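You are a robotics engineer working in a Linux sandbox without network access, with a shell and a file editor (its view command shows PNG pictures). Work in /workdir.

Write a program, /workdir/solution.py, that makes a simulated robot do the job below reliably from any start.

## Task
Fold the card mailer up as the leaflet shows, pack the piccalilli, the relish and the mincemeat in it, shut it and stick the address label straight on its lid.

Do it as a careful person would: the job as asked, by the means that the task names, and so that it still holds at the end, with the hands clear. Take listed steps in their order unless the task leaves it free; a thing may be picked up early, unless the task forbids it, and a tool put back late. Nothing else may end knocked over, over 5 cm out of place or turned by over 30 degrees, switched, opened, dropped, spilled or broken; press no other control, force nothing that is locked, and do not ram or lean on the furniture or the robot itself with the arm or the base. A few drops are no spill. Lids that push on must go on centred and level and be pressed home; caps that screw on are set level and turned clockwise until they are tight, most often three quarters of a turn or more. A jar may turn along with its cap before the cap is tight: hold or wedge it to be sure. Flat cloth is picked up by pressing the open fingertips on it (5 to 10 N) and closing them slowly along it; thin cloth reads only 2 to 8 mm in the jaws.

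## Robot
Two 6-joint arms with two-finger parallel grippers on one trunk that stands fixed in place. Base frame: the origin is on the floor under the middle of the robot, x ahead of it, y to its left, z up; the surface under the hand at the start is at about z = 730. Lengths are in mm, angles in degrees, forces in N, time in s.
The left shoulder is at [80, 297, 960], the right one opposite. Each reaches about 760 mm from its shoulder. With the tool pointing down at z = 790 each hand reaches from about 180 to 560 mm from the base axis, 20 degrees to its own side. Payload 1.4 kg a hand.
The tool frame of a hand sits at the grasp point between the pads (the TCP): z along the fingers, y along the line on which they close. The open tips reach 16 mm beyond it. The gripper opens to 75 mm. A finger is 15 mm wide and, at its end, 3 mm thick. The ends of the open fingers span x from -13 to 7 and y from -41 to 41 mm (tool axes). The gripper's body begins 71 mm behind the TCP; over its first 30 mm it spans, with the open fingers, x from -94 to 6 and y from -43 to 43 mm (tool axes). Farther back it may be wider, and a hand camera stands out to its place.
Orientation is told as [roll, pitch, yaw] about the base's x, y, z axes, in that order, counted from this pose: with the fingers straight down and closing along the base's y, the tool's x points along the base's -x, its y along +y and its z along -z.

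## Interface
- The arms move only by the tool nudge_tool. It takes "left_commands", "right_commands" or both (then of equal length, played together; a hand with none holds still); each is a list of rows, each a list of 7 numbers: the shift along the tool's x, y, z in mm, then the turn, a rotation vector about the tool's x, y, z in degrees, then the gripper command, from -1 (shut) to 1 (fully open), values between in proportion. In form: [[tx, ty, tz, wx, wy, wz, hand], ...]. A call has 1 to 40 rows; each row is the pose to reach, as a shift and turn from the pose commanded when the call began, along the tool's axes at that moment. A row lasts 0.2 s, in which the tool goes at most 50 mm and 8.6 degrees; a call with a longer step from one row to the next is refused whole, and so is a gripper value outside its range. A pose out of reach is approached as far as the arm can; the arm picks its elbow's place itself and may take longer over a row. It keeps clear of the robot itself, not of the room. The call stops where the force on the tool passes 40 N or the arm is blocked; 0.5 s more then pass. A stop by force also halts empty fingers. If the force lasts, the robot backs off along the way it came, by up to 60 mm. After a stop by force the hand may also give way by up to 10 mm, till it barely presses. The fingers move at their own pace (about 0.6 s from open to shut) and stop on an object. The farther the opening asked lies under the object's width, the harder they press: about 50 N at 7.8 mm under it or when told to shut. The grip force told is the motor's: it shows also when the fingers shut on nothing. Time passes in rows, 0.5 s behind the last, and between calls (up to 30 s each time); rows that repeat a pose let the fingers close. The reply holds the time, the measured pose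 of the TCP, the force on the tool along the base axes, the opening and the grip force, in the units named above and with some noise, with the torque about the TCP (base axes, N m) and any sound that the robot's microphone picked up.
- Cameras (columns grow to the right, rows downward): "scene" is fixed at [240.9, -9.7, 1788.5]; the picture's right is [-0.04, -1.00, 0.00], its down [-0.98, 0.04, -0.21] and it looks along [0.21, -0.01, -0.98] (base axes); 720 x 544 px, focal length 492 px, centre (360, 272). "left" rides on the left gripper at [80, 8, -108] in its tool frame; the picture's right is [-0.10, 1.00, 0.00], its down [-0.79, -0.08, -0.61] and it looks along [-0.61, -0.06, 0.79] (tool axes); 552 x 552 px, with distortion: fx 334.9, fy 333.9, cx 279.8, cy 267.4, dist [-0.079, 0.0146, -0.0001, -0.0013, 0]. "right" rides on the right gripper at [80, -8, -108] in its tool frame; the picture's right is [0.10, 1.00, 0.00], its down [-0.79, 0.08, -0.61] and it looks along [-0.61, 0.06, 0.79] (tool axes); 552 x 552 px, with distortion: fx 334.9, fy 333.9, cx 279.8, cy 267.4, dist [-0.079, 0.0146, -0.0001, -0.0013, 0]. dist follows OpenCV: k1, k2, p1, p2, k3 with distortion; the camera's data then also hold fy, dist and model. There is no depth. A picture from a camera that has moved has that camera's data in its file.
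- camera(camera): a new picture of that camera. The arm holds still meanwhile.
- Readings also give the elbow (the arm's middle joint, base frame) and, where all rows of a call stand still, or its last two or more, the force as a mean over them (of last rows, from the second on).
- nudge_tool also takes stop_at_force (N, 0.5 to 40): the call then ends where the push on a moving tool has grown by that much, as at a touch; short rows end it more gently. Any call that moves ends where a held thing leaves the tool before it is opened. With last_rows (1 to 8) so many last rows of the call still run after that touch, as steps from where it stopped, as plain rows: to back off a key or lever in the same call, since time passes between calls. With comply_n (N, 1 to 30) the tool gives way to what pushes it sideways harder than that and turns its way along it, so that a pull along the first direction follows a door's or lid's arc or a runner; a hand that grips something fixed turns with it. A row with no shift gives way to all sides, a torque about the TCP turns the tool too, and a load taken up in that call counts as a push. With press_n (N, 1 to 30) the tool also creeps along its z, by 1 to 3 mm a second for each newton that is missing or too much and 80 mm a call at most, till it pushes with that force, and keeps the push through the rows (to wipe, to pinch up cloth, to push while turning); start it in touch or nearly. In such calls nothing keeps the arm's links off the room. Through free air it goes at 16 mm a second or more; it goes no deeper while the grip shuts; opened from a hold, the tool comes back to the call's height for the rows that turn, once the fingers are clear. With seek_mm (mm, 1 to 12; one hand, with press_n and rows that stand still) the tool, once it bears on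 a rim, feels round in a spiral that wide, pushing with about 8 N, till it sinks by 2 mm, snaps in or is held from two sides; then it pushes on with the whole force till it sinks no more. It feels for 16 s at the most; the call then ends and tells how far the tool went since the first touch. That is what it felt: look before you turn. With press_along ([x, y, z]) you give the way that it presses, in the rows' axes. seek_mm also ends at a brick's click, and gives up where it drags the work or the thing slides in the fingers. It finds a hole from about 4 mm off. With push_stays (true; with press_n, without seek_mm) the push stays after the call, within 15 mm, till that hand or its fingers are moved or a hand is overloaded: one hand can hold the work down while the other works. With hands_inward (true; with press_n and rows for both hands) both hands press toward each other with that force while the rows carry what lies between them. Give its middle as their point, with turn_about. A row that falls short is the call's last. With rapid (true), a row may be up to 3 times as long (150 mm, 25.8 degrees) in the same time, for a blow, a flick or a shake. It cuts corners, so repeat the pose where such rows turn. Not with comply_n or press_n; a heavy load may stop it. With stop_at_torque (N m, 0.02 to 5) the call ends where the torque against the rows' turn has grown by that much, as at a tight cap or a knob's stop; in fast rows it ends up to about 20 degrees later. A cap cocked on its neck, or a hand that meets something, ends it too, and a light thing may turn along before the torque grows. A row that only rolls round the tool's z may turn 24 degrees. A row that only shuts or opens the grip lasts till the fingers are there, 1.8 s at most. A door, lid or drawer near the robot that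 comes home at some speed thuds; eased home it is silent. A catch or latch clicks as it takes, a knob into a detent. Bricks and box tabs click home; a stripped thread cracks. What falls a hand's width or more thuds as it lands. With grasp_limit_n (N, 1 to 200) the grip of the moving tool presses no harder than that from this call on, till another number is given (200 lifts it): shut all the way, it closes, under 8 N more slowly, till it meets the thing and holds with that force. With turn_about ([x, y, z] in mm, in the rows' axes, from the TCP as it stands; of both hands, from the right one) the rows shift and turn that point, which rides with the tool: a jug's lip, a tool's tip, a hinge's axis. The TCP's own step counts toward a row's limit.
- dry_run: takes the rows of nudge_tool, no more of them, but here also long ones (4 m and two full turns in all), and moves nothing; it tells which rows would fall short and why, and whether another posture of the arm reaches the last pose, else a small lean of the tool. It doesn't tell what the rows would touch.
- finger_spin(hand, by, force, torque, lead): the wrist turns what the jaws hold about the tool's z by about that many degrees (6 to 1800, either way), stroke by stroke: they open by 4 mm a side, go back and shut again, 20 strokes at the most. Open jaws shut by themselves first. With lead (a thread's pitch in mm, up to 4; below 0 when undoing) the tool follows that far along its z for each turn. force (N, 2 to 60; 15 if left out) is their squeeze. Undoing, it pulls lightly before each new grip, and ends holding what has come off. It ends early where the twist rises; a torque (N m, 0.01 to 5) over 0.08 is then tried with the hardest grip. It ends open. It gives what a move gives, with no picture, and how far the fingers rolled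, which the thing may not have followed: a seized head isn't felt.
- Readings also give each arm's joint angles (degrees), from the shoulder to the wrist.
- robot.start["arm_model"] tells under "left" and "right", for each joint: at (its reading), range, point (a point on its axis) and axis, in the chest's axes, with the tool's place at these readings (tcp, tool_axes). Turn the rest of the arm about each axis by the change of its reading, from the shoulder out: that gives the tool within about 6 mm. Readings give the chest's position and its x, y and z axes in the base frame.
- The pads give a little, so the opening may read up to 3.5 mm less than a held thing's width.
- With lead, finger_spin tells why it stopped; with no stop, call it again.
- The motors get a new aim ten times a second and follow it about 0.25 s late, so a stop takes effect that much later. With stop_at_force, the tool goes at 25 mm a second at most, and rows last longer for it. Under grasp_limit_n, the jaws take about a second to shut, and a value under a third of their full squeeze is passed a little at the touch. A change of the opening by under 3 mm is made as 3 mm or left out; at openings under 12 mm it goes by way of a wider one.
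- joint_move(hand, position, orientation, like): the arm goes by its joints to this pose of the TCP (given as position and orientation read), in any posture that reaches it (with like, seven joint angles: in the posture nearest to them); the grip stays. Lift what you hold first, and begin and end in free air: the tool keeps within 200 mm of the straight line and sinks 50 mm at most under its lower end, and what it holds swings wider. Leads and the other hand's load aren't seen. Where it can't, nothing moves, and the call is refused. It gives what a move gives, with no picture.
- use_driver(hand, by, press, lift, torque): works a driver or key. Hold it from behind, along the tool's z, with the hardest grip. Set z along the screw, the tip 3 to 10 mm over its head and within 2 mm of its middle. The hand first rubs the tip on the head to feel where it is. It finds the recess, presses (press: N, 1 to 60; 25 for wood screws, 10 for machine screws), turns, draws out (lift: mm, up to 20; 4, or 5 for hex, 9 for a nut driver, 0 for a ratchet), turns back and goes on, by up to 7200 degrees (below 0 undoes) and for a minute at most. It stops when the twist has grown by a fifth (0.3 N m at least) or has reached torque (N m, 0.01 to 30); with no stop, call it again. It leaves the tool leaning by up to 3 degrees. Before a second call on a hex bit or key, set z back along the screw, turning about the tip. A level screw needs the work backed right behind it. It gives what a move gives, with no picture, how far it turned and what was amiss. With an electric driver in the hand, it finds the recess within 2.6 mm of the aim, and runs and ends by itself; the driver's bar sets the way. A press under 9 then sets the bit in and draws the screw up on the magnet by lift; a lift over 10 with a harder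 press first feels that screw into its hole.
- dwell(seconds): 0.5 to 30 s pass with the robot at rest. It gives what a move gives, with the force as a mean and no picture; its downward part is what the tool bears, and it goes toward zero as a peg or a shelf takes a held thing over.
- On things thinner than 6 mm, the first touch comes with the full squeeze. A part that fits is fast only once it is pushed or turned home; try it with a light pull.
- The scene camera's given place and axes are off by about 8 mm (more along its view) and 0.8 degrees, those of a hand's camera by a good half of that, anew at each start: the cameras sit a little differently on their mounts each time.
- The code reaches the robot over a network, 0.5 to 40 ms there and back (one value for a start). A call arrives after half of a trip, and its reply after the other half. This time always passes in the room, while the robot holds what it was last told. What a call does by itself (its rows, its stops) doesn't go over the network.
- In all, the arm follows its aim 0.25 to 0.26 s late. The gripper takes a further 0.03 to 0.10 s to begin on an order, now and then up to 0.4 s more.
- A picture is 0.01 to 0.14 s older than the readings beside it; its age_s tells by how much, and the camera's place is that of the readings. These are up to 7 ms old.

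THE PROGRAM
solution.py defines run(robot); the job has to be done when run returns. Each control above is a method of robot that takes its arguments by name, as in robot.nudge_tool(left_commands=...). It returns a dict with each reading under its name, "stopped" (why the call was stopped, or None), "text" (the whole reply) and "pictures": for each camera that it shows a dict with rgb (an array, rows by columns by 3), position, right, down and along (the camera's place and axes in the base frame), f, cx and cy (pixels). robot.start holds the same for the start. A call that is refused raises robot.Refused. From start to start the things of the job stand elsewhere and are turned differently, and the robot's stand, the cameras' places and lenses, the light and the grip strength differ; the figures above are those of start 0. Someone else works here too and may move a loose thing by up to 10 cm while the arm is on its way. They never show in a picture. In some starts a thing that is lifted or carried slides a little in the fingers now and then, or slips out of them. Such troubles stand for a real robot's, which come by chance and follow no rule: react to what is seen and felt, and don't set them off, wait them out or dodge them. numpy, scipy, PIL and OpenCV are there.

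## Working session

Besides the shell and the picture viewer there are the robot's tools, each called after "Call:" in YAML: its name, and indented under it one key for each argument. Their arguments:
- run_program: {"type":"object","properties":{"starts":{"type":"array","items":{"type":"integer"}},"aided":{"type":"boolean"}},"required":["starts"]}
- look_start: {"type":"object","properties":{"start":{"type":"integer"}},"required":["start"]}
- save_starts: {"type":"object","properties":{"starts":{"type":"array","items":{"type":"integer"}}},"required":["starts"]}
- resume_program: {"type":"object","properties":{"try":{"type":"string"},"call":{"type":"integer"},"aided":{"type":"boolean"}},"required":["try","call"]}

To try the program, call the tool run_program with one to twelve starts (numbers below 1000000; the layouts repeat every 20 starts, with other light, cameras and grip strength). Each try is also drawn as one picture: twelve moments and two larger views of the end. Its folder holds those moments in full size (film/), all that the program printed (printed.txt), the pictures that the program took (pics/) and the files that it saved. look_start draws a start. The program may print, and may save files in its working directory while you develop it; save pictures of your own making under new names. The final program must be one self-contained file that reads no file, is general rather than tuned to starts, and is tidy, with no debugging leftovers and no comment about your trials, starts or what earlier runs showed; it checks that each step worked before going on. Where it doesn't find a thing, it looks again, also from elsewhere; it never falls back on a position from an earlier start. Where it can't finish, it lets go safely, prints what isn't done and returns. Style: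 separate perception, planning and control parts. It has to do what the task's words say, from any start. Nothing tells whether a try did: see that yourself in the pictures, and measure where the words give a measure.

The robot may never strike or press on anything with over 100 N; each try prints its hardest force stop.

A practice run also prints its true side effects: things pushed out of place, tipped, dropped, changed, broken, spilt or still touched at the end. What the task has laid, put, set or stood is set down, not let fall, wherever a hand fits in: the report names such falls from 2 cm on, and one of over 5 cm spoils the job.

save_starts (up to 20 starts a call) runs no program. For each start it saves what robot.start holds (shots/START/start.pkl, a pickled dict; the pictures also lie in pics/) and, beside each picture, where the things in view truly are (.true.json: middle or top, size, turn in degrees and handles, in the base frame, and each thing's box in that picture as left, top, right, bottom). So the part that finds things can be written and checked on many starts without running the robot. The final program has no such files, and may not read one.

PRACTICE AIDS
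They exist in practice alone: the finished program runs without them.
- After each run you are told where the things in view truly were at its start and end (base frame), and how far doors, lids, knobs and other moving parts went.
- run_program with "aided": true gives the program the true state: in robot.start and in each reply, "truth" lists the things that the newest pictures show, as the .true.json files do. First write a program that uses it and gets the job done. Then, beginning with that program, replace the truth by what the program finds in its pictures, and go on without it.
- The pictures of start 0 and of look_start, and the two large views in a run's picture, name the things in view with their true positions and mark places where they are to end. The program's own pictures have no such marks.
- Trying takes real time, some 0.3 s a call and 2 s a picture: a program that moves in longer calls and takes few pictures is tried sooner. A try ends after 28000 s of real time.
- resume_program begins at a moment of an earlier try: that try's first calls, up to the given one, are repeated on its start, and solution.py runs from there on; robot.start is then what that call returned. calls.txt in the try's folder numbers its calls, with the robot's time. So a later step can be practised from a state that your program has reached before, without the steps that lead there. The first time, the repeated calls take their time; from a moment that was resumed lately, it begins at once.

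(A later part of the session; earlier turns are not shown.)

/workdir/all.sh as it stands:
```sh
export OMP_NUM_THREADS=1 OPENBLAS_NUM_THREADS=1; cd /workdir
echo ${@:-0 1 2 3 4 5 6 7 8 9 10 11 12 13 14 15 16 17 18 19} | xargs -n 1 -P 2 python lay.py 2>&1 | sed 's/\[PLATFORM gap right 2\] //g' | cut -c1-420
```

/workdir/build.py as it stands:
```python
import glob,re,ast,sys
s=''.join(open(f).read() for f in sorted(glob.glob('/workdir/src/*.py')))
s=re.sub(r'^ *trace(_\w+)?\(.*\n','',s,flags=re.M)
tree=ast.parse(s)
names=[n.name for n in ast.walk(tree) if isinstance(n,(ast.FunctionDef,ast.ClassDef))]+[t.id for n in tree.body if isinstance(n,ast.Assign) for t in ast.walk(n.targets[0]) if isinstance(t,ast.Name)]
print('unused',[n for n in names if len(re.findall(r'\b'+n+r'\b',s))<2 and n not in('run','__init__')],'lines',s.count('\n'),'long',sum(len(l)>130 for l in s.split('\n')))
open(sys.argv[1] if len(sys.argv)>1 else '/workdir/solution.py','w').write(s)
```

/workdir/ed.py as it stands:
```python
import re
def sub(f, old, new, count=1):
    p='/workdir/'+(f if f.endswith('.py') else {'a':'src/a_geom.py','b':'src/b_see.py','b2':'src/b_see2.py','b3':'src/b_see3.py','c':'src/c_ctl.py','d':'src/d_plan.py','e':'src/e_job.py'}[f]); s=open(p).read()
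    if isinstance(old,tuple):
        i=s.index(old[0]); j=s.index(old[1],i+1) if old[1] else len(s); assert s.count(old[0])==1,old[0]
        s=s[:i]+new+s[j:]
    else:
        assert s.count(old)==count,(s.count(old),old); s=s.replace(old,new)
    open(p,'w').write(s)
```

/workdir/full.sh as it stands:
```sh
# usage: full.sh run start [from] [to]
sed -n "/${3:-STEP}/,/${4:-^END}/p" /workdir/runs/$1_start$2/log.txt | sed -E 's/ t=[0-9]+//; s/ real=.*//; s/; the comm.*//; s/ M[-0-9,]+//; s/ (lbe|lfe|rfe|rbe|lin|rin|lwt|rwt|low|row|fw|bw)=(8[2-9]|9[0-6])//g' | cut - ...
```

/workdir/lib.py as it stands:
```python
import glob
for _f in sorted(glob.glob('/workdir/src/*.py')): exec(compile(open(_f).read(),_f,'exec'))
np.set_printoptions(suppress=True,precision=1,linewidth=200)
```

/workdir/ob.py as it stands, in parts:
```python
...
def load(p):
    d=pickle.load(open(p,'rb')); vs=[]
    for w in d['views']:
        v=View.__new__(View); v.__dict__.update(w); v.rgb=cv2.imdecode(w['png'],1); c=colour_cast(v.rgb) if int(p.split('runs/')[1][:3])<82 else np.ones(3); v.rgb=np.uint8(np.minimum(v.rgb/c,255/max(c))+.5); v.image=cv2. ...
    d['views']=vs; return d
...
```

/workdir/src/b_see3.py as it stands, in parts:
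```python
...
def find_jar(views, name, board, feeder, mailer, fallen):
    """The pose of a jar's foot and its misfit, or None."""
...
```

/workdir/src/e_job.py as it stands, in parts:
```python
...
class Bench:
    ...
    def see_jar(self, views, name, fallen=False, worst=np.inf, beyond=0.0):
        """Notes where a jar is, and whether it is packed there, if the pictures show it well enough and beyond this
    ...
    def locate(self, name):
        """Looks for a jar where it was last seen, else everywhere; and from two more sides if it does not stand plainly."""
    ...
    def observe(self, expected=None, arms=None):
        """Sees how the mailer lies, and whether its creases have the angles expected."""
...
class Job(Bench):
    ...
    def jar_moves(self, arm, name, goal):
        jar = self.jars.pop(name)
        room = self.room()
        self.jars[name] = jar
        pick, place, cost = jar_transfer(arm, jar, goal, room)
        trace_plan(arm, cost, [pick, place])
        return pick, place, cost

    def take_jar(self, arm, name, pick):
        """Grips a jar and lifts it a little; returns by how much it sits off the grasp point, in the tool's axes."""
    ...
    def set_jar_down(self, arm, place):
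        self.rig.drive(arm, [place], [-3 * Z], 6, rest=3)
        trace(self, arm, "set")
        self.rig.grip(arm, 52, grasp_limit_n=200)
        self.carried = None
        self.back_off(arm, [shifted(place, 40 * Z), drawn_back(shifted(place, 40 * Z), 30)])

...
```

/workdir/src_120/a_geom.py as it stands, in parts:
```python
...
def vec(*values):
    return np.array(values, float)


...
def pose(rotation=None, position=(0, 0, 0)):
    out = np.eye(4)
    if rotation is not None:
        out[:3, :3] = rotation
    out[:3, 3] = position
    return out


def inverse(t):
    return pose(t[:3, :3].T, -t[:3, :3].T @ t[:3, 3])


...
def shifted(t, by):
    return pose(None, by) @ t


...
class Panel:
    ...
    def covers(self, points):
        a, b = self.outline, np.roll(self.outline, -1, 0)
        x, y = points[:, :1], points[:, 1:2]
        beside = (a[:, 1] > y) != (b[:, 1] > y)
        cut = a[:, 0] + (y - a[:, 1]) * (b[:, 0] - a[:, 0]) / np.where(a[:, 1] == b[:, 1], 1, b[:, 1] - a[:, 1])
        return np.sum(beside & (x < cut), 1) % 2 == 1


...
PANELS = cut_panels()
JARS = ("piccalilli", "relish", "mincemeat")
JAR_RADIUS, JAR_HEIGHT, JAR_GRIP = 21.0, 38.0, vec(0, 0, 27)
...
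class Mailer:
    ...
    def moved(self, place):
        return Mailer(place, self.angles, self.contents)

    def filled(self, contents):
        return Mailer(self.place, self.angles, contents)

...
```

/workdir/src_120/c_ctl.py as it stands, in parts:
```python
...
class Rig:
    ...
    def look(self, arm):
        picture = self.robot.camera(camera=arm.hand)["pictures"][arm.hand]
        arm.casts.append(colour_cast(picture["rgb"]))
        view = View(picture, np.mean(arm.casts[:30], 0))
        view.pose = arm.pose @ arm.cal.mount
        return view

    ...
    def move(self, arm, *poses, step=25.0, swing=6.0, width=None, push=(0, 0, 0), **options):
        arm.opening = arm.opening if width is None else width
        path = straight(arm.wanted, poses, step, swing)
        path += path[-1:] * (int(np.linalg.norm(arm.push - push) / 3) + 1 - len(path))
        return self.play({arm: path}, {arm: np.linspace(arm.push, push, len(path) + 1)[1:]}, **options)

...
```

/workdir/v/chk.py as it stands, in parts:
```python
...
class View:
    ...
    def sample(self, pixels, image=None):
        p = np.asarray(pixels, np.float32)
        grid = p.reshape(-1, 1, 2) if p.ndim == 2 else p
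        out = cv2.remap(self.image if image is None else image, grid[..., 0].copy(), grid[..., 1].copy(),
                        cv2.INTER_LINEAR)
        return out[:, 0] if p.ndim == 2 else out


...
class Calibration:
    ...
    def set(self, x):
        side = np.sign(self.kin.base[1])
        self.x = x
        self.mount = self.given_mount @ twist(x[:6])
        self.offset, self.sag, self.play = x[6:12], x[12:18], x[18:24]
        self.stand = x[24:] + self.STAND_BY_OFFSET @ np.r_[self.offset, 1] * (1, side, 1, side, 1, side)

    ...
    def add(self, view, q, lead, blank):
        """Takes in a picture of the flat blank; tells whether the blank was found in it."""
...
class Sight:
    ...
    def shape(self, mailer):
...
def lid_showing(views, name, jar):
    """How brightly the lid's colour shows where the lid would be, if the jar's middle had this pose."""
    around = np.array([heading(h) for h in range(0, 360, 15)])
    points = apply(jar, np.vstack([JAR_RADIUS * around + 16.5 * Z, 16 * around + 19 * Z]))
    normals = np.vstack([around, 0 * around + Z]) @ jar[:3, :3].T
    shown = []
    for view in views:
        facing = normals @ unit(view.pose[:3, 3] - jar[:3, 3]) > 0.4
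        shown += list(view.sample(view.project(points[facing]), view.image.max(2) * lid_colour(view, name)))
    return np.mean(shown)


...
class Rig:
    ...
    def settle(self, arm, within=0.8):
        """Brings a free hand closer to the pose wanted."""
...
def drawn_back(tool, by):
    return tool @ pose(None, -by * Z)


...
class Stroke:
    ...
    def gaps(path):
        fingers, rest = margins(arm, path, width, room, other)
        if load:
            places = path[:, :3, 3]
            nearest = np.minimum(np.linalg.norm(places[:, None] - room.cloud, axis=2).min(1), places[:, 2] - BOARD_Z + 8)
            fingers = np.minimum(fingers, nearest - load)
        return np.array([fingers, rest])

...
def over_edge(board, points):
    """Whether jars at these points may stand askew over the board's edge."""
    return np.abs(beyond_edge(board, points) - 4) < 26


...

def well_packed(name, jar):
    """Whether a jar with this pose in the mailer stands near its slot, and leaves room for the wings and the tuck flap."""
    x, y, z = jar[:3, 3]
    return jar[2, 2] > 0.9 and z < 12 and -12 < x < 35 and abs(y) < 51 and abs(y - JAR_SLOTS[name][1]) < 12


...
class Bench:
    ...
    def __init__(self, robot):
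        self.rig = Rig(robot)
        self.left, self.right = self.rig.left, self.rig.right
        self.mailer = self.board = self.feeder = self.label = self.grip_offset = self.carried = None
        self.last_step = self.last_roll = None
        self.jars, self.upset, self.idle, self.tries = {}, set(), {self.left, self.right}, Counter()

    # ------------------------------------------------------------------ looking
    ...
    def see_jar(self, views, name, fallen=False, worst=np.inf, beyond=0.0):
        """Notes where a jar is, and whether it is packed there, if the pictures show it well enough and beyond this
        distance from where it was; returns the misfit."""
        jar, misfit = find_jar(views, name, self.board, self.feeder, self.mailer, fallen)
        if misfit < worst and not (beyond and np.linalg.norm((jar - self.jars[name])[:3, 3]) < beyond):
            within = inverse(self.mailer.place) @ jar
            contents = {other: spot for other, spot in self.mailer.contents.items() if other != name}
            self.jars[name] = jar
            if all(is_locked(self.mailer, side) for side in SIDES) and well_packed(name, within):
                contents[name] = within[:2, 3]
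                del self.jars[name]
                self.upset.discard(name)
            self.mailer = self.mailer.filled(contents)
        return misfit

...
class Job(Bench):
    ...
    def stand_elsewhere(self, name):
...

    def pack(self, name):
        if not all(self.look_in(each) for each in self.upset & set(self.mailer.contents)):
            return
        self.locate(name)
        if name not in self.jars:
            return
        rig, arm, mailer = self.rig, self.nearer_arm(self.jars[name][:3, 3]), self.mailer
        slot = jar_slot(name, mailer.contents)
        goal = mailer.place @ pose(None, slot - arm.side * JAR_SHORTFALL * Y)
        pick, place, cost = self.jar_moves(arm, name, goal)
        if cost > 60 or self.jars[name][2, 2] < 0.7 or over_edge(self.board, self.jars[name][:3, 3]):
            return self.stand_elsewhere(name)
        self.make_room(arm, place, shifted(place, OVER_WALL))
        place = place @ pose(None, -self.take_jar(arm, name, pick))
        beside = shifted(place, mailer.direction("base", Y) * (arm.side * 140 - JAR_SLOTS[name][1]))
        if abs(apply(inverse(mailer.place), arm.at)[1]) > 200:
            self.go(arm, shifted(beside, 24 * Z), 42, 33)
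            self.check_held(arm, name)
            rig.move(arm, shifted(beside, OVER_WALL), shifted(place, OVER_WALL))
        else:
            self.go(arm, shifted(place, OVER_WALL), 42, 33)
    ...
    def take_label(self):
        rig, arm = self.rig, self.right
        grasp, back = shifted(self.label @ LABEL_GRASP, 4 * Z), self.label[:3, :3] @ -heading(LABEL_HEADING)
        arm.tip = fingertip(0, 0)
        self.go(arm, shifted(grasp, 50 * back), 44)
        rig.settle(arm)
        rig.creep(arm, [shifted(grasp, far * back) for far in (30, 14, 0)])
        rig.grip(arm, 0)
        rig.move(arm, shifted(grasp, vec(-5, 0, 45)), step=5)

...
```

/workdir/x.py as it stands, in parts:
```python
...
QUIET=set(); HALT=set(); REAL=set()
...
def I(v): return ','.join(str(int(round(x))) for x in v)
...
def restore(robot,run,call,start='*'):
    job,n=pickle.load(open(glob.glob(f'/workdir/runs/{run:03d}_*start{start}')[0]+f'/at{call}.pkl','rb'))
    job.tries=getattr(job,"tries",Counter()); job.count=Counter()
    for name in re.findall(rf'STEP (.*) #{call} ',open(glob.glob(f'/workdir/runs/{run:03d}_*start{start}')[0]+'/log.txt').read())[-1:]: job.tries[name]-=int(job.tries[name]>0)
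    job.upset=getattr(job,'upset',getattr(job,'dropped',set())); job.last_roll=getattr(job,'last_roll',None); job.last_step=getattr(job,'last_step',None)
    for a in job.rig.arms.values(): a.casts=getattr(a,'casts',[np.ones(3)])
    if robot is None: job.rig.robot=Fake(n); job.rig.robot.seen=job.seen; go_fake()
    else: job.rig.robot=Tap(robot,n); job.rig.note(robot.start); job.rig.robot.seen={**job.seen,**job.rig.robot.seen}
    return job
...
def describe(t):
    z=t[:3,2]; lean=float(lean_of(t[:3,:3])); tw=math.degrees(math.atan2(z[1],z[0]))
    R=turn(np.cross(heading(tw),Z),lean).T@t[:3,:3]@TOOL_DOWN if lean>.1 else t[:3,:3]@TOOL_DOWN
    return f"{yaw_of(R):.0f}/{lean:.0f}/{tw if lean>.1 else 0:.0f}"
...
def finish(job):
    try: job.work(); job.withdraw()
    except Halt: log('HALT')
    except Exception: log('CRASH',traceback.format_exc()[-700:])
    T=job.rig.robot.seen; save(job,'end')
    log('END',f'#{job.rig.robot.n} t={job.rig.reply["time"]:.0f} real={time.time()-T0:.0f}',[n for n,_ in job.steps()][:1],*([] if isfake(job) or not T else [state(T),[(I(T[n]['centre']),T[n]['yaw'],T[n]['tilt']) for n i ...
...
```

```bash
cd /workdir && cat mont.py | cut -c1-200; sed -n '/    def look_in(self/,/^$/p;/    def stand_elsewhere(self/,/^$/p;/    def set_jar_down(self/,/^$/p;/    def take_jar(self/,/^$/p' src/e_job.py; ls runs/120_start400/pics/*.png | xargs -n1 basename | sed 's/.png//' | tail -78 | head -9 | tr '\n' ' '; ls runs/120_start401/pics/*.png | xargs -n1 basename | sed 's/.png//' | awk -F_ '$1>250 && $1<300' | head -8 | tr '\n' ' '
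```

```text
import sys,cv2,numpy as np,glob
d=glob.glob('/workdir/runs/'+sys.argv[1]+'*')[0]
ims=[]
for n in sys.argv[2:]:
    f=(glob.glob(f'{d}/pics/{n}*.png')+glob.glob(f'{d}/film/{n}*.png'))[0]
    im=cv2.imread(f); im=cv2.resize(im,(int(im.shape[1]*400/im.shape[0]),400))[:,:400]; cv2.putText(im,n,(5,20),0,.7,(0,255,255),2); ims.append(im)
while len(ims)%3: ims.append(np.zeros_like(ims[0]))
cv2.imwrite('/workdir/v/m.png',np.vstack([np.hstack(ims[i:i+3]) for i in range(0,len(ims),3)]))
    def take_jar(self, arm, name, pick):
        """Grips a jar and lifts it a little; returns by how much it sits off the grasp point, in the tool's axes."""
        rig, planned = self.rig, self.jars[name]
        arm.tip = 0 * Z
        self.go(arm, drawn_back(pick, 65), 64)
        rig.settle(arm, 2)
        standing, view = planned[2, 2] > 0.7 and planned[2, 3] < CARD_Z + 20, rig.look(arm)
        lost = standing and self.see_jar([view], name, worst=25) == np.inf
        moved = apply(self.jars.get(name, planned), JAR_GRIP) - apply(planned, JAR_GRIP)
        sight = unit(planned[:3, 3] - view.pose[:3, 3])
        off = (moved - sight * (moved @ sight)) * (1, 1, 0)
        if lost or np.linalg.norm(moved) > 22 or np.linalg.norm(off) > 14:
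            raise Trouble(f"the {name} is no longer where it was")
        pick = shifted(pick, off)
        rig.creep(arm, [drawn_back(pick, 40), drawn_back(pick, 18), pick])
        rig.grip(arm, 0, grasp_limit_n=30)
        trace(self, arm, "gripped")
        off = -arm.miss @ pick[:3, :3] * (1, 0, 1)
        self.carried = (arm, pick, {name: self.jars.pop(name, planned)})
        rig.move(arm, shifted(pick, (BOARD_Z + 18 - min(planned[2, 3], BOARD_Z)) * Z), step=8)
        self.check_held(arm, name)
        if arm.width < 39.3 and name not in self.upset:
            self.upset.add(name)
            raise Trouble(f"the {name} is gripped by its ends")
        return off

    def set_jar_down(self, arm, place):
        self.rig.drive(arm, [place], [-3 * Z], 6, rest=3)
        trace(self, arm, "set")
        self.rig.grip(arm, 52, grasp_limit_n=200)
        self.carried = None
        self.back_off(arm, [shifted(place, 40 * Z), drawn_back(shifted(place, 40 * Z), 30)])

    def stand_elsewhere(self, name):
        arm = self.nearer_arm(self.jars[name][:3, 3])
        goal = free_spot(arm, self.jars[name], self.board, self.places(), self.things())
        pick, place, cost = self.jar_moves(arm, name, goal)
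        if not np.isfinite(cost):
            raise Trouble(f"the {name} is out of reach")
        place = place @ pose(None, -self.take_jar(arm, name, pick))
        self.go(arm, shifted(place, 16 * Z), 42, 33)
        self.check_held(arm, name)
        self.set_jar_down(arm, place)
        self.jars[name] = goal
        self.idle.add(arm)
        self.see_jar([self.rig.look(arm)], name)

    def look_in(self, name):
        """Looks again at a jar that counts as packed; returns whether it is."""
        self.jars[name] = self.mailer.place @ pose(None, (*self.mailer.contents[name], 0))
        self.locate(name)
        return name not in self.jars

335_right 354_left 355_right 394_left 395_right 397_left 401_left 421_left 424_left 270_left 271_right 296_left 297_right 
```

```bash
cd /workdir && python mont.py 120_start400 425 452 456 507 528 720_; cp v/m.png v/m0.png; python mont.py 120_start401 296 297 06_; python -c "
import cv2,numpy as np
a=cv2.imread('v/m0.png'); b=cv2.imread('v/m.png'); cv2.imwrite('v/m.png',np.vstack([a[:270],a[400:670],b[:300]]))"
```

```text
(no output)
```

View /workdir/v/m.png

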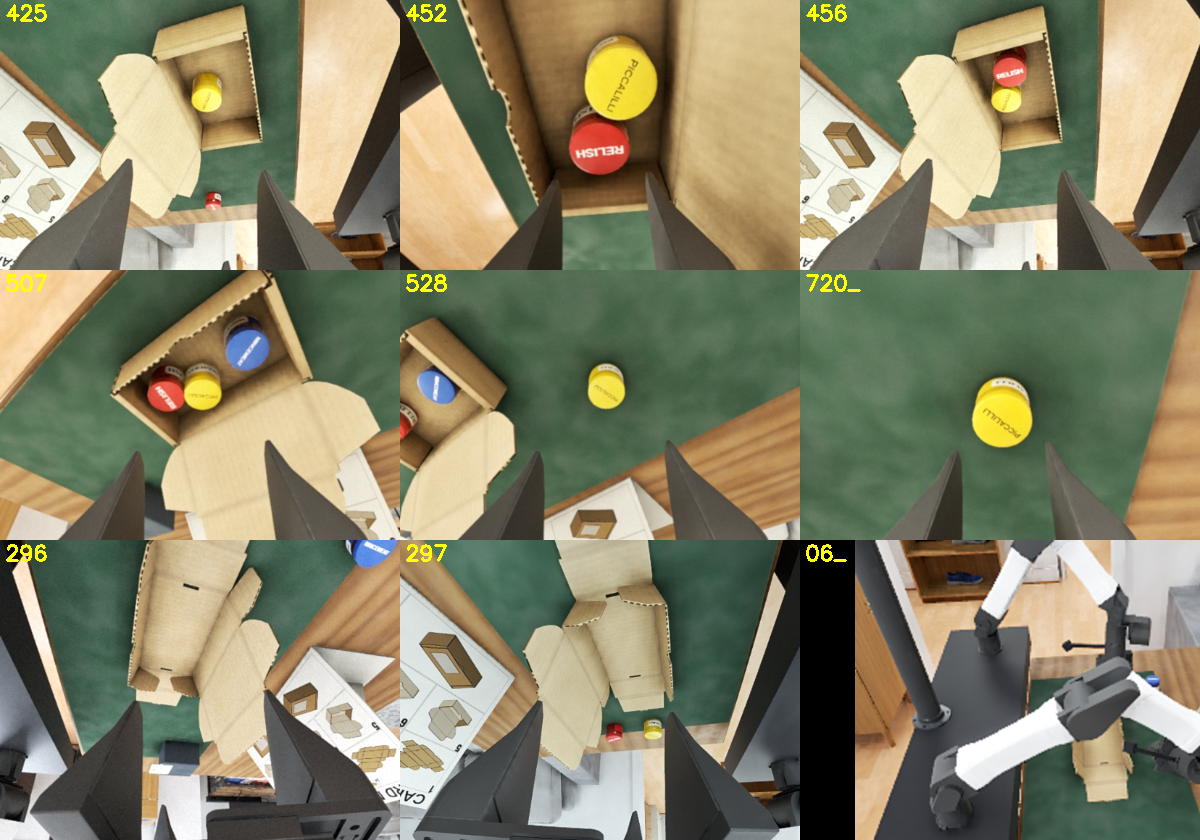

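```bash
cd /workdir && sed -n '/    def jar_moves(self/,/^$/p' src/e_job.py; sed -n 476,492p runs/120_start400/calls.txt | tr '\n' ';'; python - <<'E'
import json,numpy as np
from x import *
for n in ('421','452','479','499'):
    d=json.load(open(f'runs/120_start400/pics/{n}_left.json')); R=np.array([d['right'],d['down'],d['along']]).T
    M=pose(np.array([[-0.10,1,0],[-.79,-.08,-.61],[-.61,-.06,.79]]).T,(80,8,-108)); T=pose(R,d['position'])@np.linalg.inv(M)
    print(n,I(T[:3,3]),describe(T),T[:3,1].round(2))
E
python mont.py 120_start400 479 499 501; python -c "
import cv2
cv2.imwrite('v/m.png',cv2.imread('v/m.png')[:300])"; sed -n '/STEP pack the mince/,/STEP fold/p' runs/116_start340/log.txt | cut -c1-140 | tail -12
```

```text
    def jar_moves(self, arm, name, goal):
        jar = self.jars.pop(name)
        room = self.room()
        self.jars[name] = jar
        pick, place, cost = jar_transfer(arm, jar, goal, room)
        trace_plan(arm, cost, [pick, place])
        return pick, place, cost

476 1027.7 s camera;477 1030.8 s nudge_tool;478 1032.0 s nudge_tool;479 1033.2 s nudge_tool;480 1034.3 s nudge_tool;481 1034.3 s camera;482 1035.6 s nudge_tool;483 1037.0 s nudge_tool;484 1038.1 s nudge_tool;485 1040.2 s nudge_tool;486 1041.7 s nudge_tool;487 1044.4 s nudge_tool;488 1046.2 s nudge_tool;489 1047.5 s nudge_tool;490 1049.0 s nudge_tool;491 1049.0 s camera;492 1051.4 s nudge_tool;421 377,-9,836 2/30/-1 [-0.  1. -0.]
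452 375,-44,836 -88/4/-91 [ 1.  0. -0.]
479 496,315,829 2/9/2 [-0.  1.  0.]
499 373,33,842 -88/10/-92 [ 1.  0. -0.]
 JAR #437 minc 500,332,738  fit 0 err -1,-1,-1 
STEP pack the mincemeat #437 t=983 real=1314 cpu=62
 JAR #439 minc 501,333,739  fit 0 err 0,0,0 
   plan l 1 |0/10/0 -90/10/-90
 JAR #443 minc 500,332,739  fit 0 err -1,-1,0 
  gripped t=997 l 142,332,31 m 10,-1,7 F 0,0,-1 w40 
  set t=1017 l 2,35,33 m 4,6,-1 F 0,-1,-9 w39 
 JAR #463 minc in 1,49  fit 2 err 1,0,0 
 JAR #463 reli in 1,-48  fit 3 err 1,-1,0 
 JAR #463 picc in 18,-8  fit 3 err 1,0,0 
 SEE #466 M371,-2,740 y-90 t0 fw=89 lin=88 low=90 lwt=92 lid=-24 rfe=89 rin=95 row=90 rwt=84 tf=-2 | err -1,-1,1 rwt~90 rin~90
STEP fold the left wing #466 t=1023 real=1365 cpu=65
```

View /workdir/v/m.png

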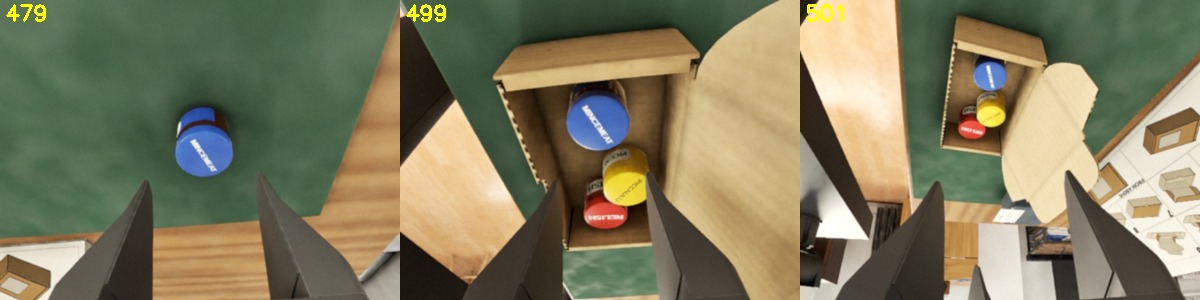

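```bash
cd /workdir && for f in runs/11[256]_*/log.txt; do grep -E "gripped.* w(39|4[0-9])" $f | awk '{print $6}' | awk -F, '{d=sqrt($1*$1+$2*$2+$3*$3); if(d>5.5) printf "%s ",$0; else printf ". "}'; printf "| "; done; echo; sed -n '/^class Arm/,/^class Rig/p' src/c_ctl.py; sed -n '/    def grip(self/,/^$/p;/    def move(self/,/^$/p;/    def play(self/,/^$/p' src/c_ctl.py
```

```text
. . . | . . . | . . . . | . . . . . -7,2,-2 | . . . | . . . . . . | . . . . . . | . . . . | . . . . | . . . . . | . . . . . | . . . . . . . | . . . . | . . . . . . | . . . -3,2,-8 . | . . . -2,-1,-7 9,0,4 | . . . . . | . . . | . . . . . | . . . . | . . . | . . . . . | . . . 10,-1,7 | . . . . 8,1,3 | 
class Arm:
    """One arm: turns wanted true poses into commands that allow for its errors and its joints' friction."""

    FRICTION = vec(0.38, 0.87, 0.9, 0.76, 0.7, 0.55)
    STIFFNESS = np.radians([80, 80, 80, 10, 10, 10])

    def __init__(self, hand, start):
        self.hand = hand
        self.side = 1 if hand == "left" else -1
        chest = pose(np.array(start["chest axes"]).T, start["chest position"])
        self.kin = Kinematics(start["arm_model"][hand], chest)
        self.note(start)
        self.cal = Calibration(self.kin, inverse(self.read) @ View(start["pictures"][hand]).given)
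        self.casts = [colour_cast(start["pictures"][hand]["rgb"])]
        self.opening = 75.0
        self.tip = vec(0, 0, 16)
        self.bias = vec(0, -0.05, -0.22, -0.05, 0, 0)
        self.unsure = False
        self.restart()

    def note(self, reply):
        h = self.hand
        axes = Rotation.from_euler("xyz", reply[h + "_orientation"], degrees=True).as_matrix() @ TOOL_DOWN
        self.read = pose(axes, reply[h + "_position"])
        self.q = self.kin.solve(self.read)
        self.width = reply[h + "_width"]
        self.force = np.array(reply[h + "_ft_force"])

    def restart(self):
        """Goes on from where the arm stands."""
        self.told, self.way, self.trim = self.read, np.zeros(6), np.zeros(6)
        self.wanted, self.push = self.pose, np.zeros(3)

    @property
    def lag(self):
        return self.kin.solve(self.told) - self.q - self.bias

    @property
    def lead(self):
        return np.tanh(self.lag / 0.3)

    @property
    def links(self):
        effort = self.STIFFNESS * (self.lag - np.clip(self.lag, -self.FRICTION, self.FRICTION))
        return self.cal.link_angles(self.q, self.lead) - self.cal.GIVE * effort

    @property
    def pose(self):
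        return self.kin.forward(self.links)

    @property
    def at(self):
        return apply(self.pose, self.tip)

    def effort(self, links, push):
        """The joints' torques with which the fingertip exerts this force."""
        tool, points, axes = self.kin.chain(links)
        tip = tool[..., :3, :3] @ self.tip + tool[..., :3, 3]
        return np.sum(axes * np.cross(tip[..., None, :] - points, push), -1) / 1000

    def straining(self, tools, push):
        """These poses, and those toward which the arm strains while it exerts a force there."""
        links = self.kin.solve(tools)
        return np.array([tools, self.kin.forward(links + self.effort(links, push) / self.STIFFNESS)])

    def within_reach(self, tool):
        """The links' angles for a pose, tilted a little about the fingertip where the wrist cannot bend so far."""
        links = self.kin.solve(tool)
        axis, tip = self.kin.chain(links)[2][3] * np.sign(links[3]), pose(None, apply(tool, self.tip))
        best, most = None, -8
        for tilt in range(11):
            links = self.kin.solve(tip @ pose(turn(axis, -tilt), 0 * Z) @ inverse(tip) @ tool)
            slack = self.kin.slack(self.cal.motor_angles(links, 0))
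            if slack > 1:
                return links
            if slack > most:
                best, most = links, slack
        if best is None:
            raise Trouble(f"the {self.hand} hand cannot reach {np.round(tool[:3, 3])}")
        return best

    def aim(self, links, push):
        """The pose to command so that the links come to these angles and the fingertip exerts this force."""
        effort = self.effort(links, push)
        lag = self.FRICTION * self.way + effort / self.STIFFNESS
        motors = self.cal.motor_angles(links, np.tanh(lag / 0.3)) + self.cal.GIVE * effort
        return self.kin.forward(motors + lag + self.bias + self.trim)

    def command(self, tool, push):
        links = self.within_reach(tool)
        self.way = np.clip(self.way + (links - self.kin.solve(self.wanted)) / 0.1, -1, 1)
        self.wanted, self.push = tool, push
        told = self.aim(links, push)
        leeway = max(np.linalg.norm(push) - 6, 0) / 2
        return shifted(told, np.clip(15 - platform_gap(told, self.opening), 0, leeway) * X)

    def insist(self):
        """Adds to the coming commands what the joints lack under a load."""
        limit = vec(3, 3, 3, 10, 10, 5)
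        self.trim = np.clip(self.trim + self.kin.solve(self.wanted) - self.links, -limit, limit)

    @property
    def miss(self):
        """How far the fingertip is from where it should be."""
        return self.at - apply(self.wanted, self.tip)

    def correct(self):
        """Alters the next command so that each joint makes up what it lacks."""
        lack = self.kin.solve(self.wanted) - self.links
        along = (lack * self.way > 0) & (np.abs(self.way) > 0.9)
        fix = np.abs(lack) > vec(0.06, 0.06, 0.08, 0.12, 0.15, 0.3)
        self.trim = np.clip(np.where(fix, np.where(along, self.trim + lack, 0), self.trim), -0.8, 0.8)
        self.way = np.where(fix, np.sign(lack), self.way)


def straight(start, poses, step=30.0, swing=6.0):
    out = []
    for goal in poses:
        gap = untwist(inverse(start) @ goal)
        count = int(max(np.linalg.norm(gap[:3]) / step, np.linalg.norm(gap[3:]) / swing)) + 1
        out += [blend(start, goal, (i + 1) / count) for i in range(count)]
        start = goal
    return out


def by_joints(arm, start, goal):
    a, b = arm.kin.solve(start), arm.kin.solve(goal)
    count = int(np.abs(b - a).max() / 4) + 1
    return straight(start, [arm.kin.forward(a + (b - a) * (i + 1) / count) for i in range(count)], 35.0, 7.0)


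class Rig:
    def play(self, paths, pushes=None, rest=2, tries=3, **options):
        """Moves arms along lists of true poses, together; pushes lists the force to exert at each. After a stop the
        rest of the way is tried again, unless the hand has met something hard."""
        for arm in paths:
            if arm.unsure:
                self.anchor(arm)
        before = {arm: (arm.wanted, arm.way, arm.push) for arm in self.arms.values()}
        pushes = {**{arm: np.zeros((len(path), 3)) for arm, path in paths.items()}, **(pushes or {})}
        try:
            commands = {arm: [arm.command(*aim) for aim in zip(path, pushes[arm])] for arm, path in paths.items()}
        except Trouble:
            for arm, state in before.items():
                arm.wanted, arm.way, arm.push = state
            raise
        count = max(len(c) for c in commands.values())
        even, sources = {arm: [] for arm in commands}, []
        last = {arm: arm.told for arm in commands}
        for i in range(count + rest):
            goals = {arm: c[min(i, len(c) - 1)] for arm, c in commands.items()}
            split = max(len(straight(last[arm], [goals[arm]], 48.0, 8.4)) for arm in goals)
            for arm in goals:
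                even[arm] += [blend(last[arm], goals[arm], (k + 1) / split) for k in range(split)]
            sources += [i] * split
            last = goals
        failed = self.send(even, **options)
        if failed is None or not self.reply["stopped"]:
            return failed is None
        stop = self.reply["text"]
        for arm in set(before) - set(paths) if tries > 1 else ():
            self.play({arm: [before[arm][0]]}, {arm: [before[arm][2]]}, tries=1)
        force = re.search(r"limit at (\d+) N", stop)
        if force:
            tries = 1 if int(force[1]) > 44 else min(tries, 2)
        left = [{arm: rows[min(sources[failed], len(rows) - 1):] for arm, rows in d.items()} for d in (paths, pushes)]
        return tries > 1 and self.play(*left, rest, tries - 1, **options)

    def move(self, arm, *poses, step=25.0, swing=6.0, width=None, push=(0, 0, 0), **options):
        arm.opening = arm.opening if width is None else width
        path = straight(arm.wanted, poses, step, swing)
        path += path[-1:] * (int(np.linalg.norm(arm.push - push) / 3) + 1 - len(path))
        return self.play({arm: path}, {arm: np.linspace(arm.push, push, len(path) + 1)[1:]}, **options)

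    def grip(self, arm, width, rows=3, **options):
        arm.opening = width
        self.stops.pop(arm, None)
        self.send({arm: [arm.told] * rows}, **options)
```

```bash
cd /workdir && cat > t.py <<'E'
from ed import sub
sub('b','''        grid = p.reshape(-1, 1, 2) if p.ndim == 2 else p
        out = cv2.remap(self.image if image is None else image, grid[..., 0].copy(), grid[..., 1].copy(),
                        cv2.INTER_LINEAR)
''','''        image = self.image if image is None else image
        if not p.size:
            return np.zeros(p.shape[:-1] + image.shape[2:], image.dtype)
        grid = p.reshape(-1, 1, 2) if p.ndim == 2 else p
        out = cv2.remap(image, grid[..., 0].copy(), grid[..., 1].copy(), cv2.INTER_LINEAR)
''')
sub('b3','    shown = []\n','    shown = [0.0]\n')
sub('e','''drawn_back(pick, 18), pick])
''','''drawn_back(pick, 18), pick])
        rig.settle(arm, 3.5)
''')
sub('e','''for far in (30, 14, 0)])
''','''for far in (30, 14, 0)])
        rig.settle(arm, 3.5)
''')
sub('e','''        self.carried = (arm, pick, {name: self.jars.pop(name, planned)})
''','''        self.carried, self.mailer = (arm, pick, {name: self.jars.pop(name, planned)}), self.mailer.without(name)
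''')
sub('e',('            contents = {other: spot for other, spot in self.mailer','            self.jars[name] = jar'),'''            contents = dict(self.mailer.without(name).contents)
''')
sub('a','    def filled(self','''    def without(self, jar):
        return self.filled({name: spot for name, spot in self.contents.items() if name != jar})

    def filled(self''')
sub('e','''        self.jars[name] = goal
        self.idle.add(arm)
''','''        self.jars[name] = goal
        self.handy.add(name)
        self.idle.add(arm)
''')
sub('e','''        self.jars, self.upset, self.idle, self.tries = {}, set(), {self.left, self.right}, Counter()
''','''        self.jars, self.upset, self.handy = {}, set(), set()
        self.idle, self.tries = {self.left, self.right}, Counter()
''')
sub('e','''    def pack(self, name):
''','''    def unpack(self, name):
        """Takes a jar out of the tray where it leaves no room for another."""
        if name in self.mailer.contents:
            self.jars[name] = self.mailer.place @ pose(None, (*self.mailer.contents[name], 0))
            self.mailer = self.mailer.without(name)
        self.stand_elsewhere(name)

    def pack(self, name):
''')
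sub('e','''        if cost > 60 or self.jars[name][2, 2] < 0.7 or over_edge(self.board, self.jars[name][:3, 3]):
            return self.stand_elsewhere(name)
''','''        gaps = {other: np.linalg.norm(spot - slot[:2]) for other, spot in jars_in(mailer, self.jars).items() if other != name}
        awkward = cost > 60 and not (gaps and name in self.handy and name not in jars_in(mailer, self.jars))
        if awkward or self.jars[name][2, 2] < 0.7 or over_edge(self.board, self.jars[name][:3, 3]):
            return self.stand_elsewhere(name)
        if cost > 60 or min(gaps.values(), default=np.inf) < 2 * JAR_RADIUS:
            self.handy.discard(name)
            return self.unpack(min(gaps, key=lambda other: (other in mailer.contents, gaps[other])))
''')
sub('d','''def well_packed(''','''def jars_in(mailer, loose):
    """Where the jars stand that are in the tray, well packed or not."""
    spots = {name: (inverse(mailer.place) @ jar)[:2, 3] for name, jar in loose.items()}
    return {**{name: spot for name, spot in spots.items() if PANELS["base"].covers(spot[None])[0]}, **mailer.contents}


def well_packed(''')
E
python t.py; sed -i "s/    job.upset=getattr(job,'upset'/    job.handy=getattr(job,'handy',set()); job.upset=getattr(job,'upset'/" x.py; python build.py v/chk.py; grep -n "JAR_RADIUS" src/a_geom.py | head -1; sed -n '/^def _jar/,/^def _after_jar/p' x.py | cut -c1-300; grep -n "STEP fold the left wing" runs/116_start340/log.txt
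```

```text
unused [] lines 3007 long 0
285:JAR_RADIUS, JAR_HEIGHT, JAR_GRIP = 21.0, 38.0, vec(0, 0, 27)
def _jar(job,views,name,**k):
    if name not in job.jars and name not in job.mailer.contents: job.jars[name]=true_jar(job,name)
    if name in job.jars and well_packed(name,inverse(job.mailer.place)@job.jars[name]): job.mailer=job.mailer.filled({**job.mailer.contents,name:JAR_SLOTS[name]}); del job.jars[name]
    return 0
def _mailer(job,views,before):
    if isfake(job):
        if any(is_locked(job.mailer,s) for s in SIDES): job.mailer=job.mailer.bent({'front wall':90,'back wall':90})
        return True
    T=job.rig.robot.fresh
    job.mailer=job.mailer.moved(job.D@true_place(T) if 'M' in T else job.mailer.place).bent(true_angles(T))
def _wrap(kind,standin,after=None):
    real=getattr(Job,'see_'+kind,None)
    def f(job,views,*a,**k):
        if isfake(job): return standin(job,views,*a,**k)
        if k.get('worst')!=5: keep(job,kind,views,args=a[:1])
        job.out=out=real(job,views,*a,**k)
        if after: after(job,*a[:1],**k)
        return out
    setattr(Job,'see_'+kind,f)
def _after_mailer(job,*a):
    T=job.rig.robot.fresh; m=job.mailer; err=''
    if True:
        A=true_angles(T); bad={n:t for n,t in A.items() if abs(t-m.angles[n])>12 and 'top' not in n and 'inner' not in n}
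        err=' '.join(f"{ab(n)}~{m.angles[n]:.0f}" for n in PANELS if (abs(A[n]-m.angles[n])>4 if n in A else abs(m.angles[n]-a[0].angles[n])>4))
        if 'M' in T:
            e=untwist(inverse(job.D@true_place(T))@m.place)[[0,1,5]]; err='| err '+I(e)+' '+err
            if (np.abs(e).max()>5 or bad) and 'fix' in REAL: err+=' VISIONFAIL'; _mailer(job,None,None)
        else: err=I([*m.place[:2,3],yaw_of(m.place)])+' '+err
    log(' SEE',f'#{job.rig.robot.n}',state(T),err)
def _after_jar(job,n,worst=np.inf,**k):
194:STEP fold the left wing #466 t=1023 real=1365 cpu=65
```

```bash
cd /workdir && cat > solution.py <<'E'
import sys; sys.path.insert(0,'/workdir')
from x import *
def run(robot):
    self=restore(robot,116,466,'340'); arm=self.left; rig=self.rig; n='mincemeat'; QUIET.add('plan')
    self.jars[n]=self.mailer.place@pose(None,(*self.mailer.contents[n],0)); self.mailer=self.mailer.without(n)
    pick,place,cost=self.jar_moves(arm,n,self.jars[n]); goal=self.jars[n]
    self.take_jar(arm,n,pick)
    rig.move(arm,shifted(pick,vec(0,0,5)),shifted(pick,vec(8,-24,5)),step=4); rig.move(arm,shifted(pick,vec(0,-3,5)),step=4)
    self.set_jar_down(arm,shifted(pick,vec(0,-3,0)))
    self.jars[n],view=goal,rig.look(arm)
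    for each in JARS: self.see_jar([view],each,worst=12)
    self.upset|=set(self.jars); self.observe()
    HALT.add('fold the left wing'); finish(self)
E
```

```text
(no output)
```

Call:
resume_program:
  try: "116_start340"
  call: 466
  aided: true

```text
start 340: the program ran to its end; ended at 1310 s after 157 calls; force stops 0; side effects: none; picture: runs/121_start340/film.png
truly, at the start (base frame, mm): card mailer middle [388.0, 18.0, 740.0], turned -90.0 degrees; piccalilli middle [343.0, 281.0, 758.0], turned -60.0 degrees; card mailer inside top [392.0, 18.0, 742.0], turned -90.0 degrees; relish middle [478.0, 359.0, 758.0], turned -90.0 degrees; mincemeat middle [662.0, 334.0, 755.0], turned 23.0 degrees; address label middle [506.0, -316.0, 814.0], turned -90.0 degrees; card mailer left inner wall middle [387.0, 195.0, 740.0], turned to -0.0 degrees (shut 90.0, open 0.0); card mailer left wall top middle [387.0, 166.0, 740.0], turned to -0.0 degrees (shut 90.0, open 0.0); card mailer left front ear middle [311.0, 127.0, 740.0], turned to -0.0 degrees (shut 90.0, open 0.0); card mailer left outer wall middle [388.0, 136.0, 740.0], turned to 0.0 degrees (shut 90.0, open 0.0); card mailer left back ear middle [464.0, 128.0, 740.0], turned to 0.0 degrees (shut 90.0, open 0.0); card mailer front wall middle [311.0, 18.0, 740.0], turned to 0.0 degrees (shut 90.0, open 0.0); label feeder middle [558.0, -316.0, 776.0], turned -90.0 degrees; card mailer right inner wall middle [389.0, -158.0, 740.0], turned to -0.0 degrees (shut 90.0, open 0.0); card mailer left lid wing middle [543.0, 118.0, 740.0], turned to 0.0 degrees (shut 90.0, open 0.0); parcel project board middle [455.0, 19.0, 734.0], turned -90.0 degrees
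truly, at the end (base frame, mm): card mailer middle [374.0, -3.0, 740.0], turned -88.0 degrees; piccalilli middle [389.0, -5.0, 761.0], turned 175.0 degrees; card mailer inside top [378.0, -3.0, 742.0], turned -88.0 degrees; relish middle [371.0, -49.0, 761.0], turned 175.0 degrees; address label middle [507.0, -316.0, 814.0], turned -90.0 degrees; card mailer tuck flap middle [479.0, 1.0, 904.0], turned to -1.4 degrees (shut 90.0, open 0.0); card mailer lid middle [447.0, 0.0, 839.0], turned to -24.4 degrees (shut 90.0, open 0.0); card mailer left lid wing middle [444.0, 98.0, 839.0], turned to -0.0 degrees (shut 90.0, open 0.0); card mailer right lid wing middle [451.0, -99.0, 839.0], turned to -0.9 degrees (shut 90.0, open 0.0); card mailer left wall top middle [370.0, 85.0, 793.0], turned to 91.5 degrees (shut 90.0, open 0.0); card mailer back wall middle [425.0, -1.0, 767.0], turned to 89.2 degrees (shut 90.0, open 0.0); card mailer right wall top middle [377.0, -91.0, 794.0], turned to 90.2 degrees (shut 90.0, open 0.0); card mailer left inner wall middle [370.0, 81.0, 768.0], turned to 87.7 degrees (shut 90.0, open 0.0); card mailer left outer wall middle [370.0, 88.0, 767.0], turned to 89.5 degrees (shut 90.0, open 0.0); parcel project board middle [456.0, 18.0, 734.0], turned -90.0 degrees; card mailer front wall middle [322.0, -5.0, 767.0], turned to 89.4 degrees (shut 90.0, open 0.0)
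truly, parts that move: card mailer left inner wall turns from 90 (shut) to 0 (open) degrees: -0 at the start, -0 to 110.4 on the way, 87.7 at the end; card mailer left wall top turns from 90 (shut) to 0 (open) degrees: -0 at the start, -0.3 to 99.3 on the way, 91.5 at the end; card mailer left front ear turns from 90 (shut) to 0 (open) degrees: -0 at the start, -2.2 to 160.4 on the way, 89.4 at the end; card mailer left outer wall turns from 90 (shut) to 0 (open) degrees: 0 at the start, -2.5 to 90.5 on the way, 89.5 at the end; card mailer left back ear turns from 90 (shut) to 0 (open) degrees: 0 at the start, -42 to 158.7 on the way, 89.4 at the end; card mailer front wall turns from 90 (shut) to 0 (open) degrees: 0 at the start, 0 to 135.5 on the way, 89.4 at the end; card mailer right inner wall turns from 90 (shut) to 0 (open) degrees: -0 at the start, -0 to 108.5 on the way, 89 at the end; card mailer left lid wing turns from 90 (shut) to 0 (open) degrees: 0 at the start, 0 to 0 on the way, -0 at the end
```

```bash
cd /workdir && grep -v SEE runs/121_*/log.txt | cut -c1-75 | sed -E 's/ t=[0-9]+//; s/real=.*//' | tr -s ' ' | tr '\n' ';'
```

```text
 plan l 41; JAR #469 minc in -1,42 fit 7 err -1,-6,0 ; gripped l 0,53,24 m -1,4,-3 F 0,0,2 w41 M371,-2,740 y-90 t0 bw=89 ; set l -3,50,25 m -4,4,-2 F 0,0,-3 w41 ; JAR #482 picc 393,-19,742 fit 2 err 2,-1,0 ; JAR #482 reli 372,-57,742 fit 2 err 1,-2,0 ; JAR #482 minc in 0,44 fit 4 err 1,-2,0 ;STEP pack the piccalilli #485 ; JAR #488 picc 394,-19,742 fit 1 err 3,-1,0 ; JAR #492 picc 393,-19,742 fit 2 err 3,-1,0 ; plan l 150; plan l 84; JAR #497 picc 393,-18,742 fit 2 err 2,0,0 ; gripped l 26,-14,26 m 4,2,-1 F 1,1,-1 w41 M374,-2,740 y-88 rbe=89 ; set l 120,208,23 m -9,2,1 F 3,0,-7 w41 ; JAR #510 picc 487,207,739 fit 0 err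 0,0,0 ;STEP pack the piccalilli #510 ; JAR #512 picc 488,206,739 fit 1 err 0,-1,0 ; JAR #516 picc 487,206,740 fit 1 err 0,-1,1 ; plan l 71; plan l 48; JAR #520 reli 372,-60,742 fit 1 err 0,-1,0 ; gripped l -2,-56,31 m -2,1,5 F 1,-2,-5 w41 M374,-3,740 rin=89 rwt=; set l -6,325,32 m -9,-1,4 F 3,0,-10 w41 ; JAR #533 reli 366,323,739 fit 0 err -1,-1,0 ;STEP pack the piccalilli #533 ; JAR #535 picc 488,206,739 fit 1 err 1,-1,0 ; JAR #539 picc 487,206,741 fit 1 err 0,0,2 ; plan l 33; JAR #544 picc 487,206,739 fit 0 err 0,-1,0 ; gripped l 121,206,27 m 4,-1,1 F 1,0,-1 w41 ; set l 21,-5,30 m 1,1,2 F 1,-2,-6 w41 ; JAR #564 picc in 19,-3 fit 0 err 1,-1,0 ; JAR #564 minc in 1,44 fit 2 err 2,-2,0 ;STEP pack the relish #568 ; JAR #570 reli 365,323,739 fit 0 err -2,-1,0 ; JAR #574 reli 365,323,739 fit 0 err -2,-1,0 ; plan l 0; JAR #577 reli 365,323,739 fit 0 err -2,-1,0 ; gripped l 3,325,24 m 0,-1,0 F 0,1,0 w41 ; set l -3,-45,27 m -1,1,0 F 0,0,-3 w41 row=89; JAR #597 reli in -3,-46 fit 0 err 0,-1,0 ; JAR #597 picc in 16,-3 fit 2 err 0,-2,0 ; JAR #597 minc 736,-532,730 fit 5 err 366,-577,-12 ;STEP pack the mincemeat #601 ; JAR #603 minc 736,-532,730 fit inf err 366,-577,-12 ; JAR #623 minc in -1,47 fit 2 err 1,0,0 ;STEP fold the left wing #623 ;HALT;END #623 ;
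```

```bash
cd /workdir && cat > t.py <<'E'
from ed import sub
sub('e',('    def see_jar(self','            within = inverse'),'''    def jar_pose(self, name):
        return self.jars[name] if name in self.jars else self.mailer.place @ pose(None, (*self.mailer.contents[name], 0))

    def see_jar(self, views, name, fallen=False, worst=np.inf, moved=None):
        """Notes where a jar is, and whether it is packed there, if the pictures show it well enough and within this
        range of distances from where it was; returns the misfit."""
        jar, misfit = find_jar(views, name, self.board, self.feeder, self.mailer, fallen)
        if misfit < worst and (not moved or moved[0] <= np.linalg.norm((jar - self.jar_pose(name))[:3, 3]) < moved[1]):
''')
sub('e','worst=5, beyond=50','worst=5, moved=(50, np.inf)')
sub('e','self.see_jar([view], each, worst=12)','self.see_jar([view], each, worst=12, moved=(0, 100))')
sub('e','''        self.jars[name] = self.mailer.place @ pose(None, (*self.mailer.contents[name], 0))
        self.locate(name)''','''        self.jars[name] = self.jar_pose(name)
        self.locate(name)''')
sub('e',('        if name in self.mailer.contents:\n            self.jars[name] = self.mailer.place','        self.stand_elsewhere(name)\n\n    def pack'),'''        self.jars[name], self.mailer = self.jar_pose(name), self.mailer.without(name)
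''')
E
python t.py; python build.py; cp -r src src_122; cp solution.py v/solution_122.py; sh all.sh 0 2>&1 | tail -2 | cut -c1-200
```

```text
unused [] lines 3008 long 0
AttributeError:'Fake' object has no attribute 'Refused'] [uld not fold the right ears:'Fake' object has no attribute 'Refused'.] [Could not draw back:'Fake' object has no attribute 'Refused'.] [^^^^^^
AttributeError:'Fake' object has no attribute 'Refused'] [uld not fold the right ears:'Fake' object has no attribute 'Refused'.] [Could not draw back:'Fake' object has no attribute 'Refused'.] sim 309
```

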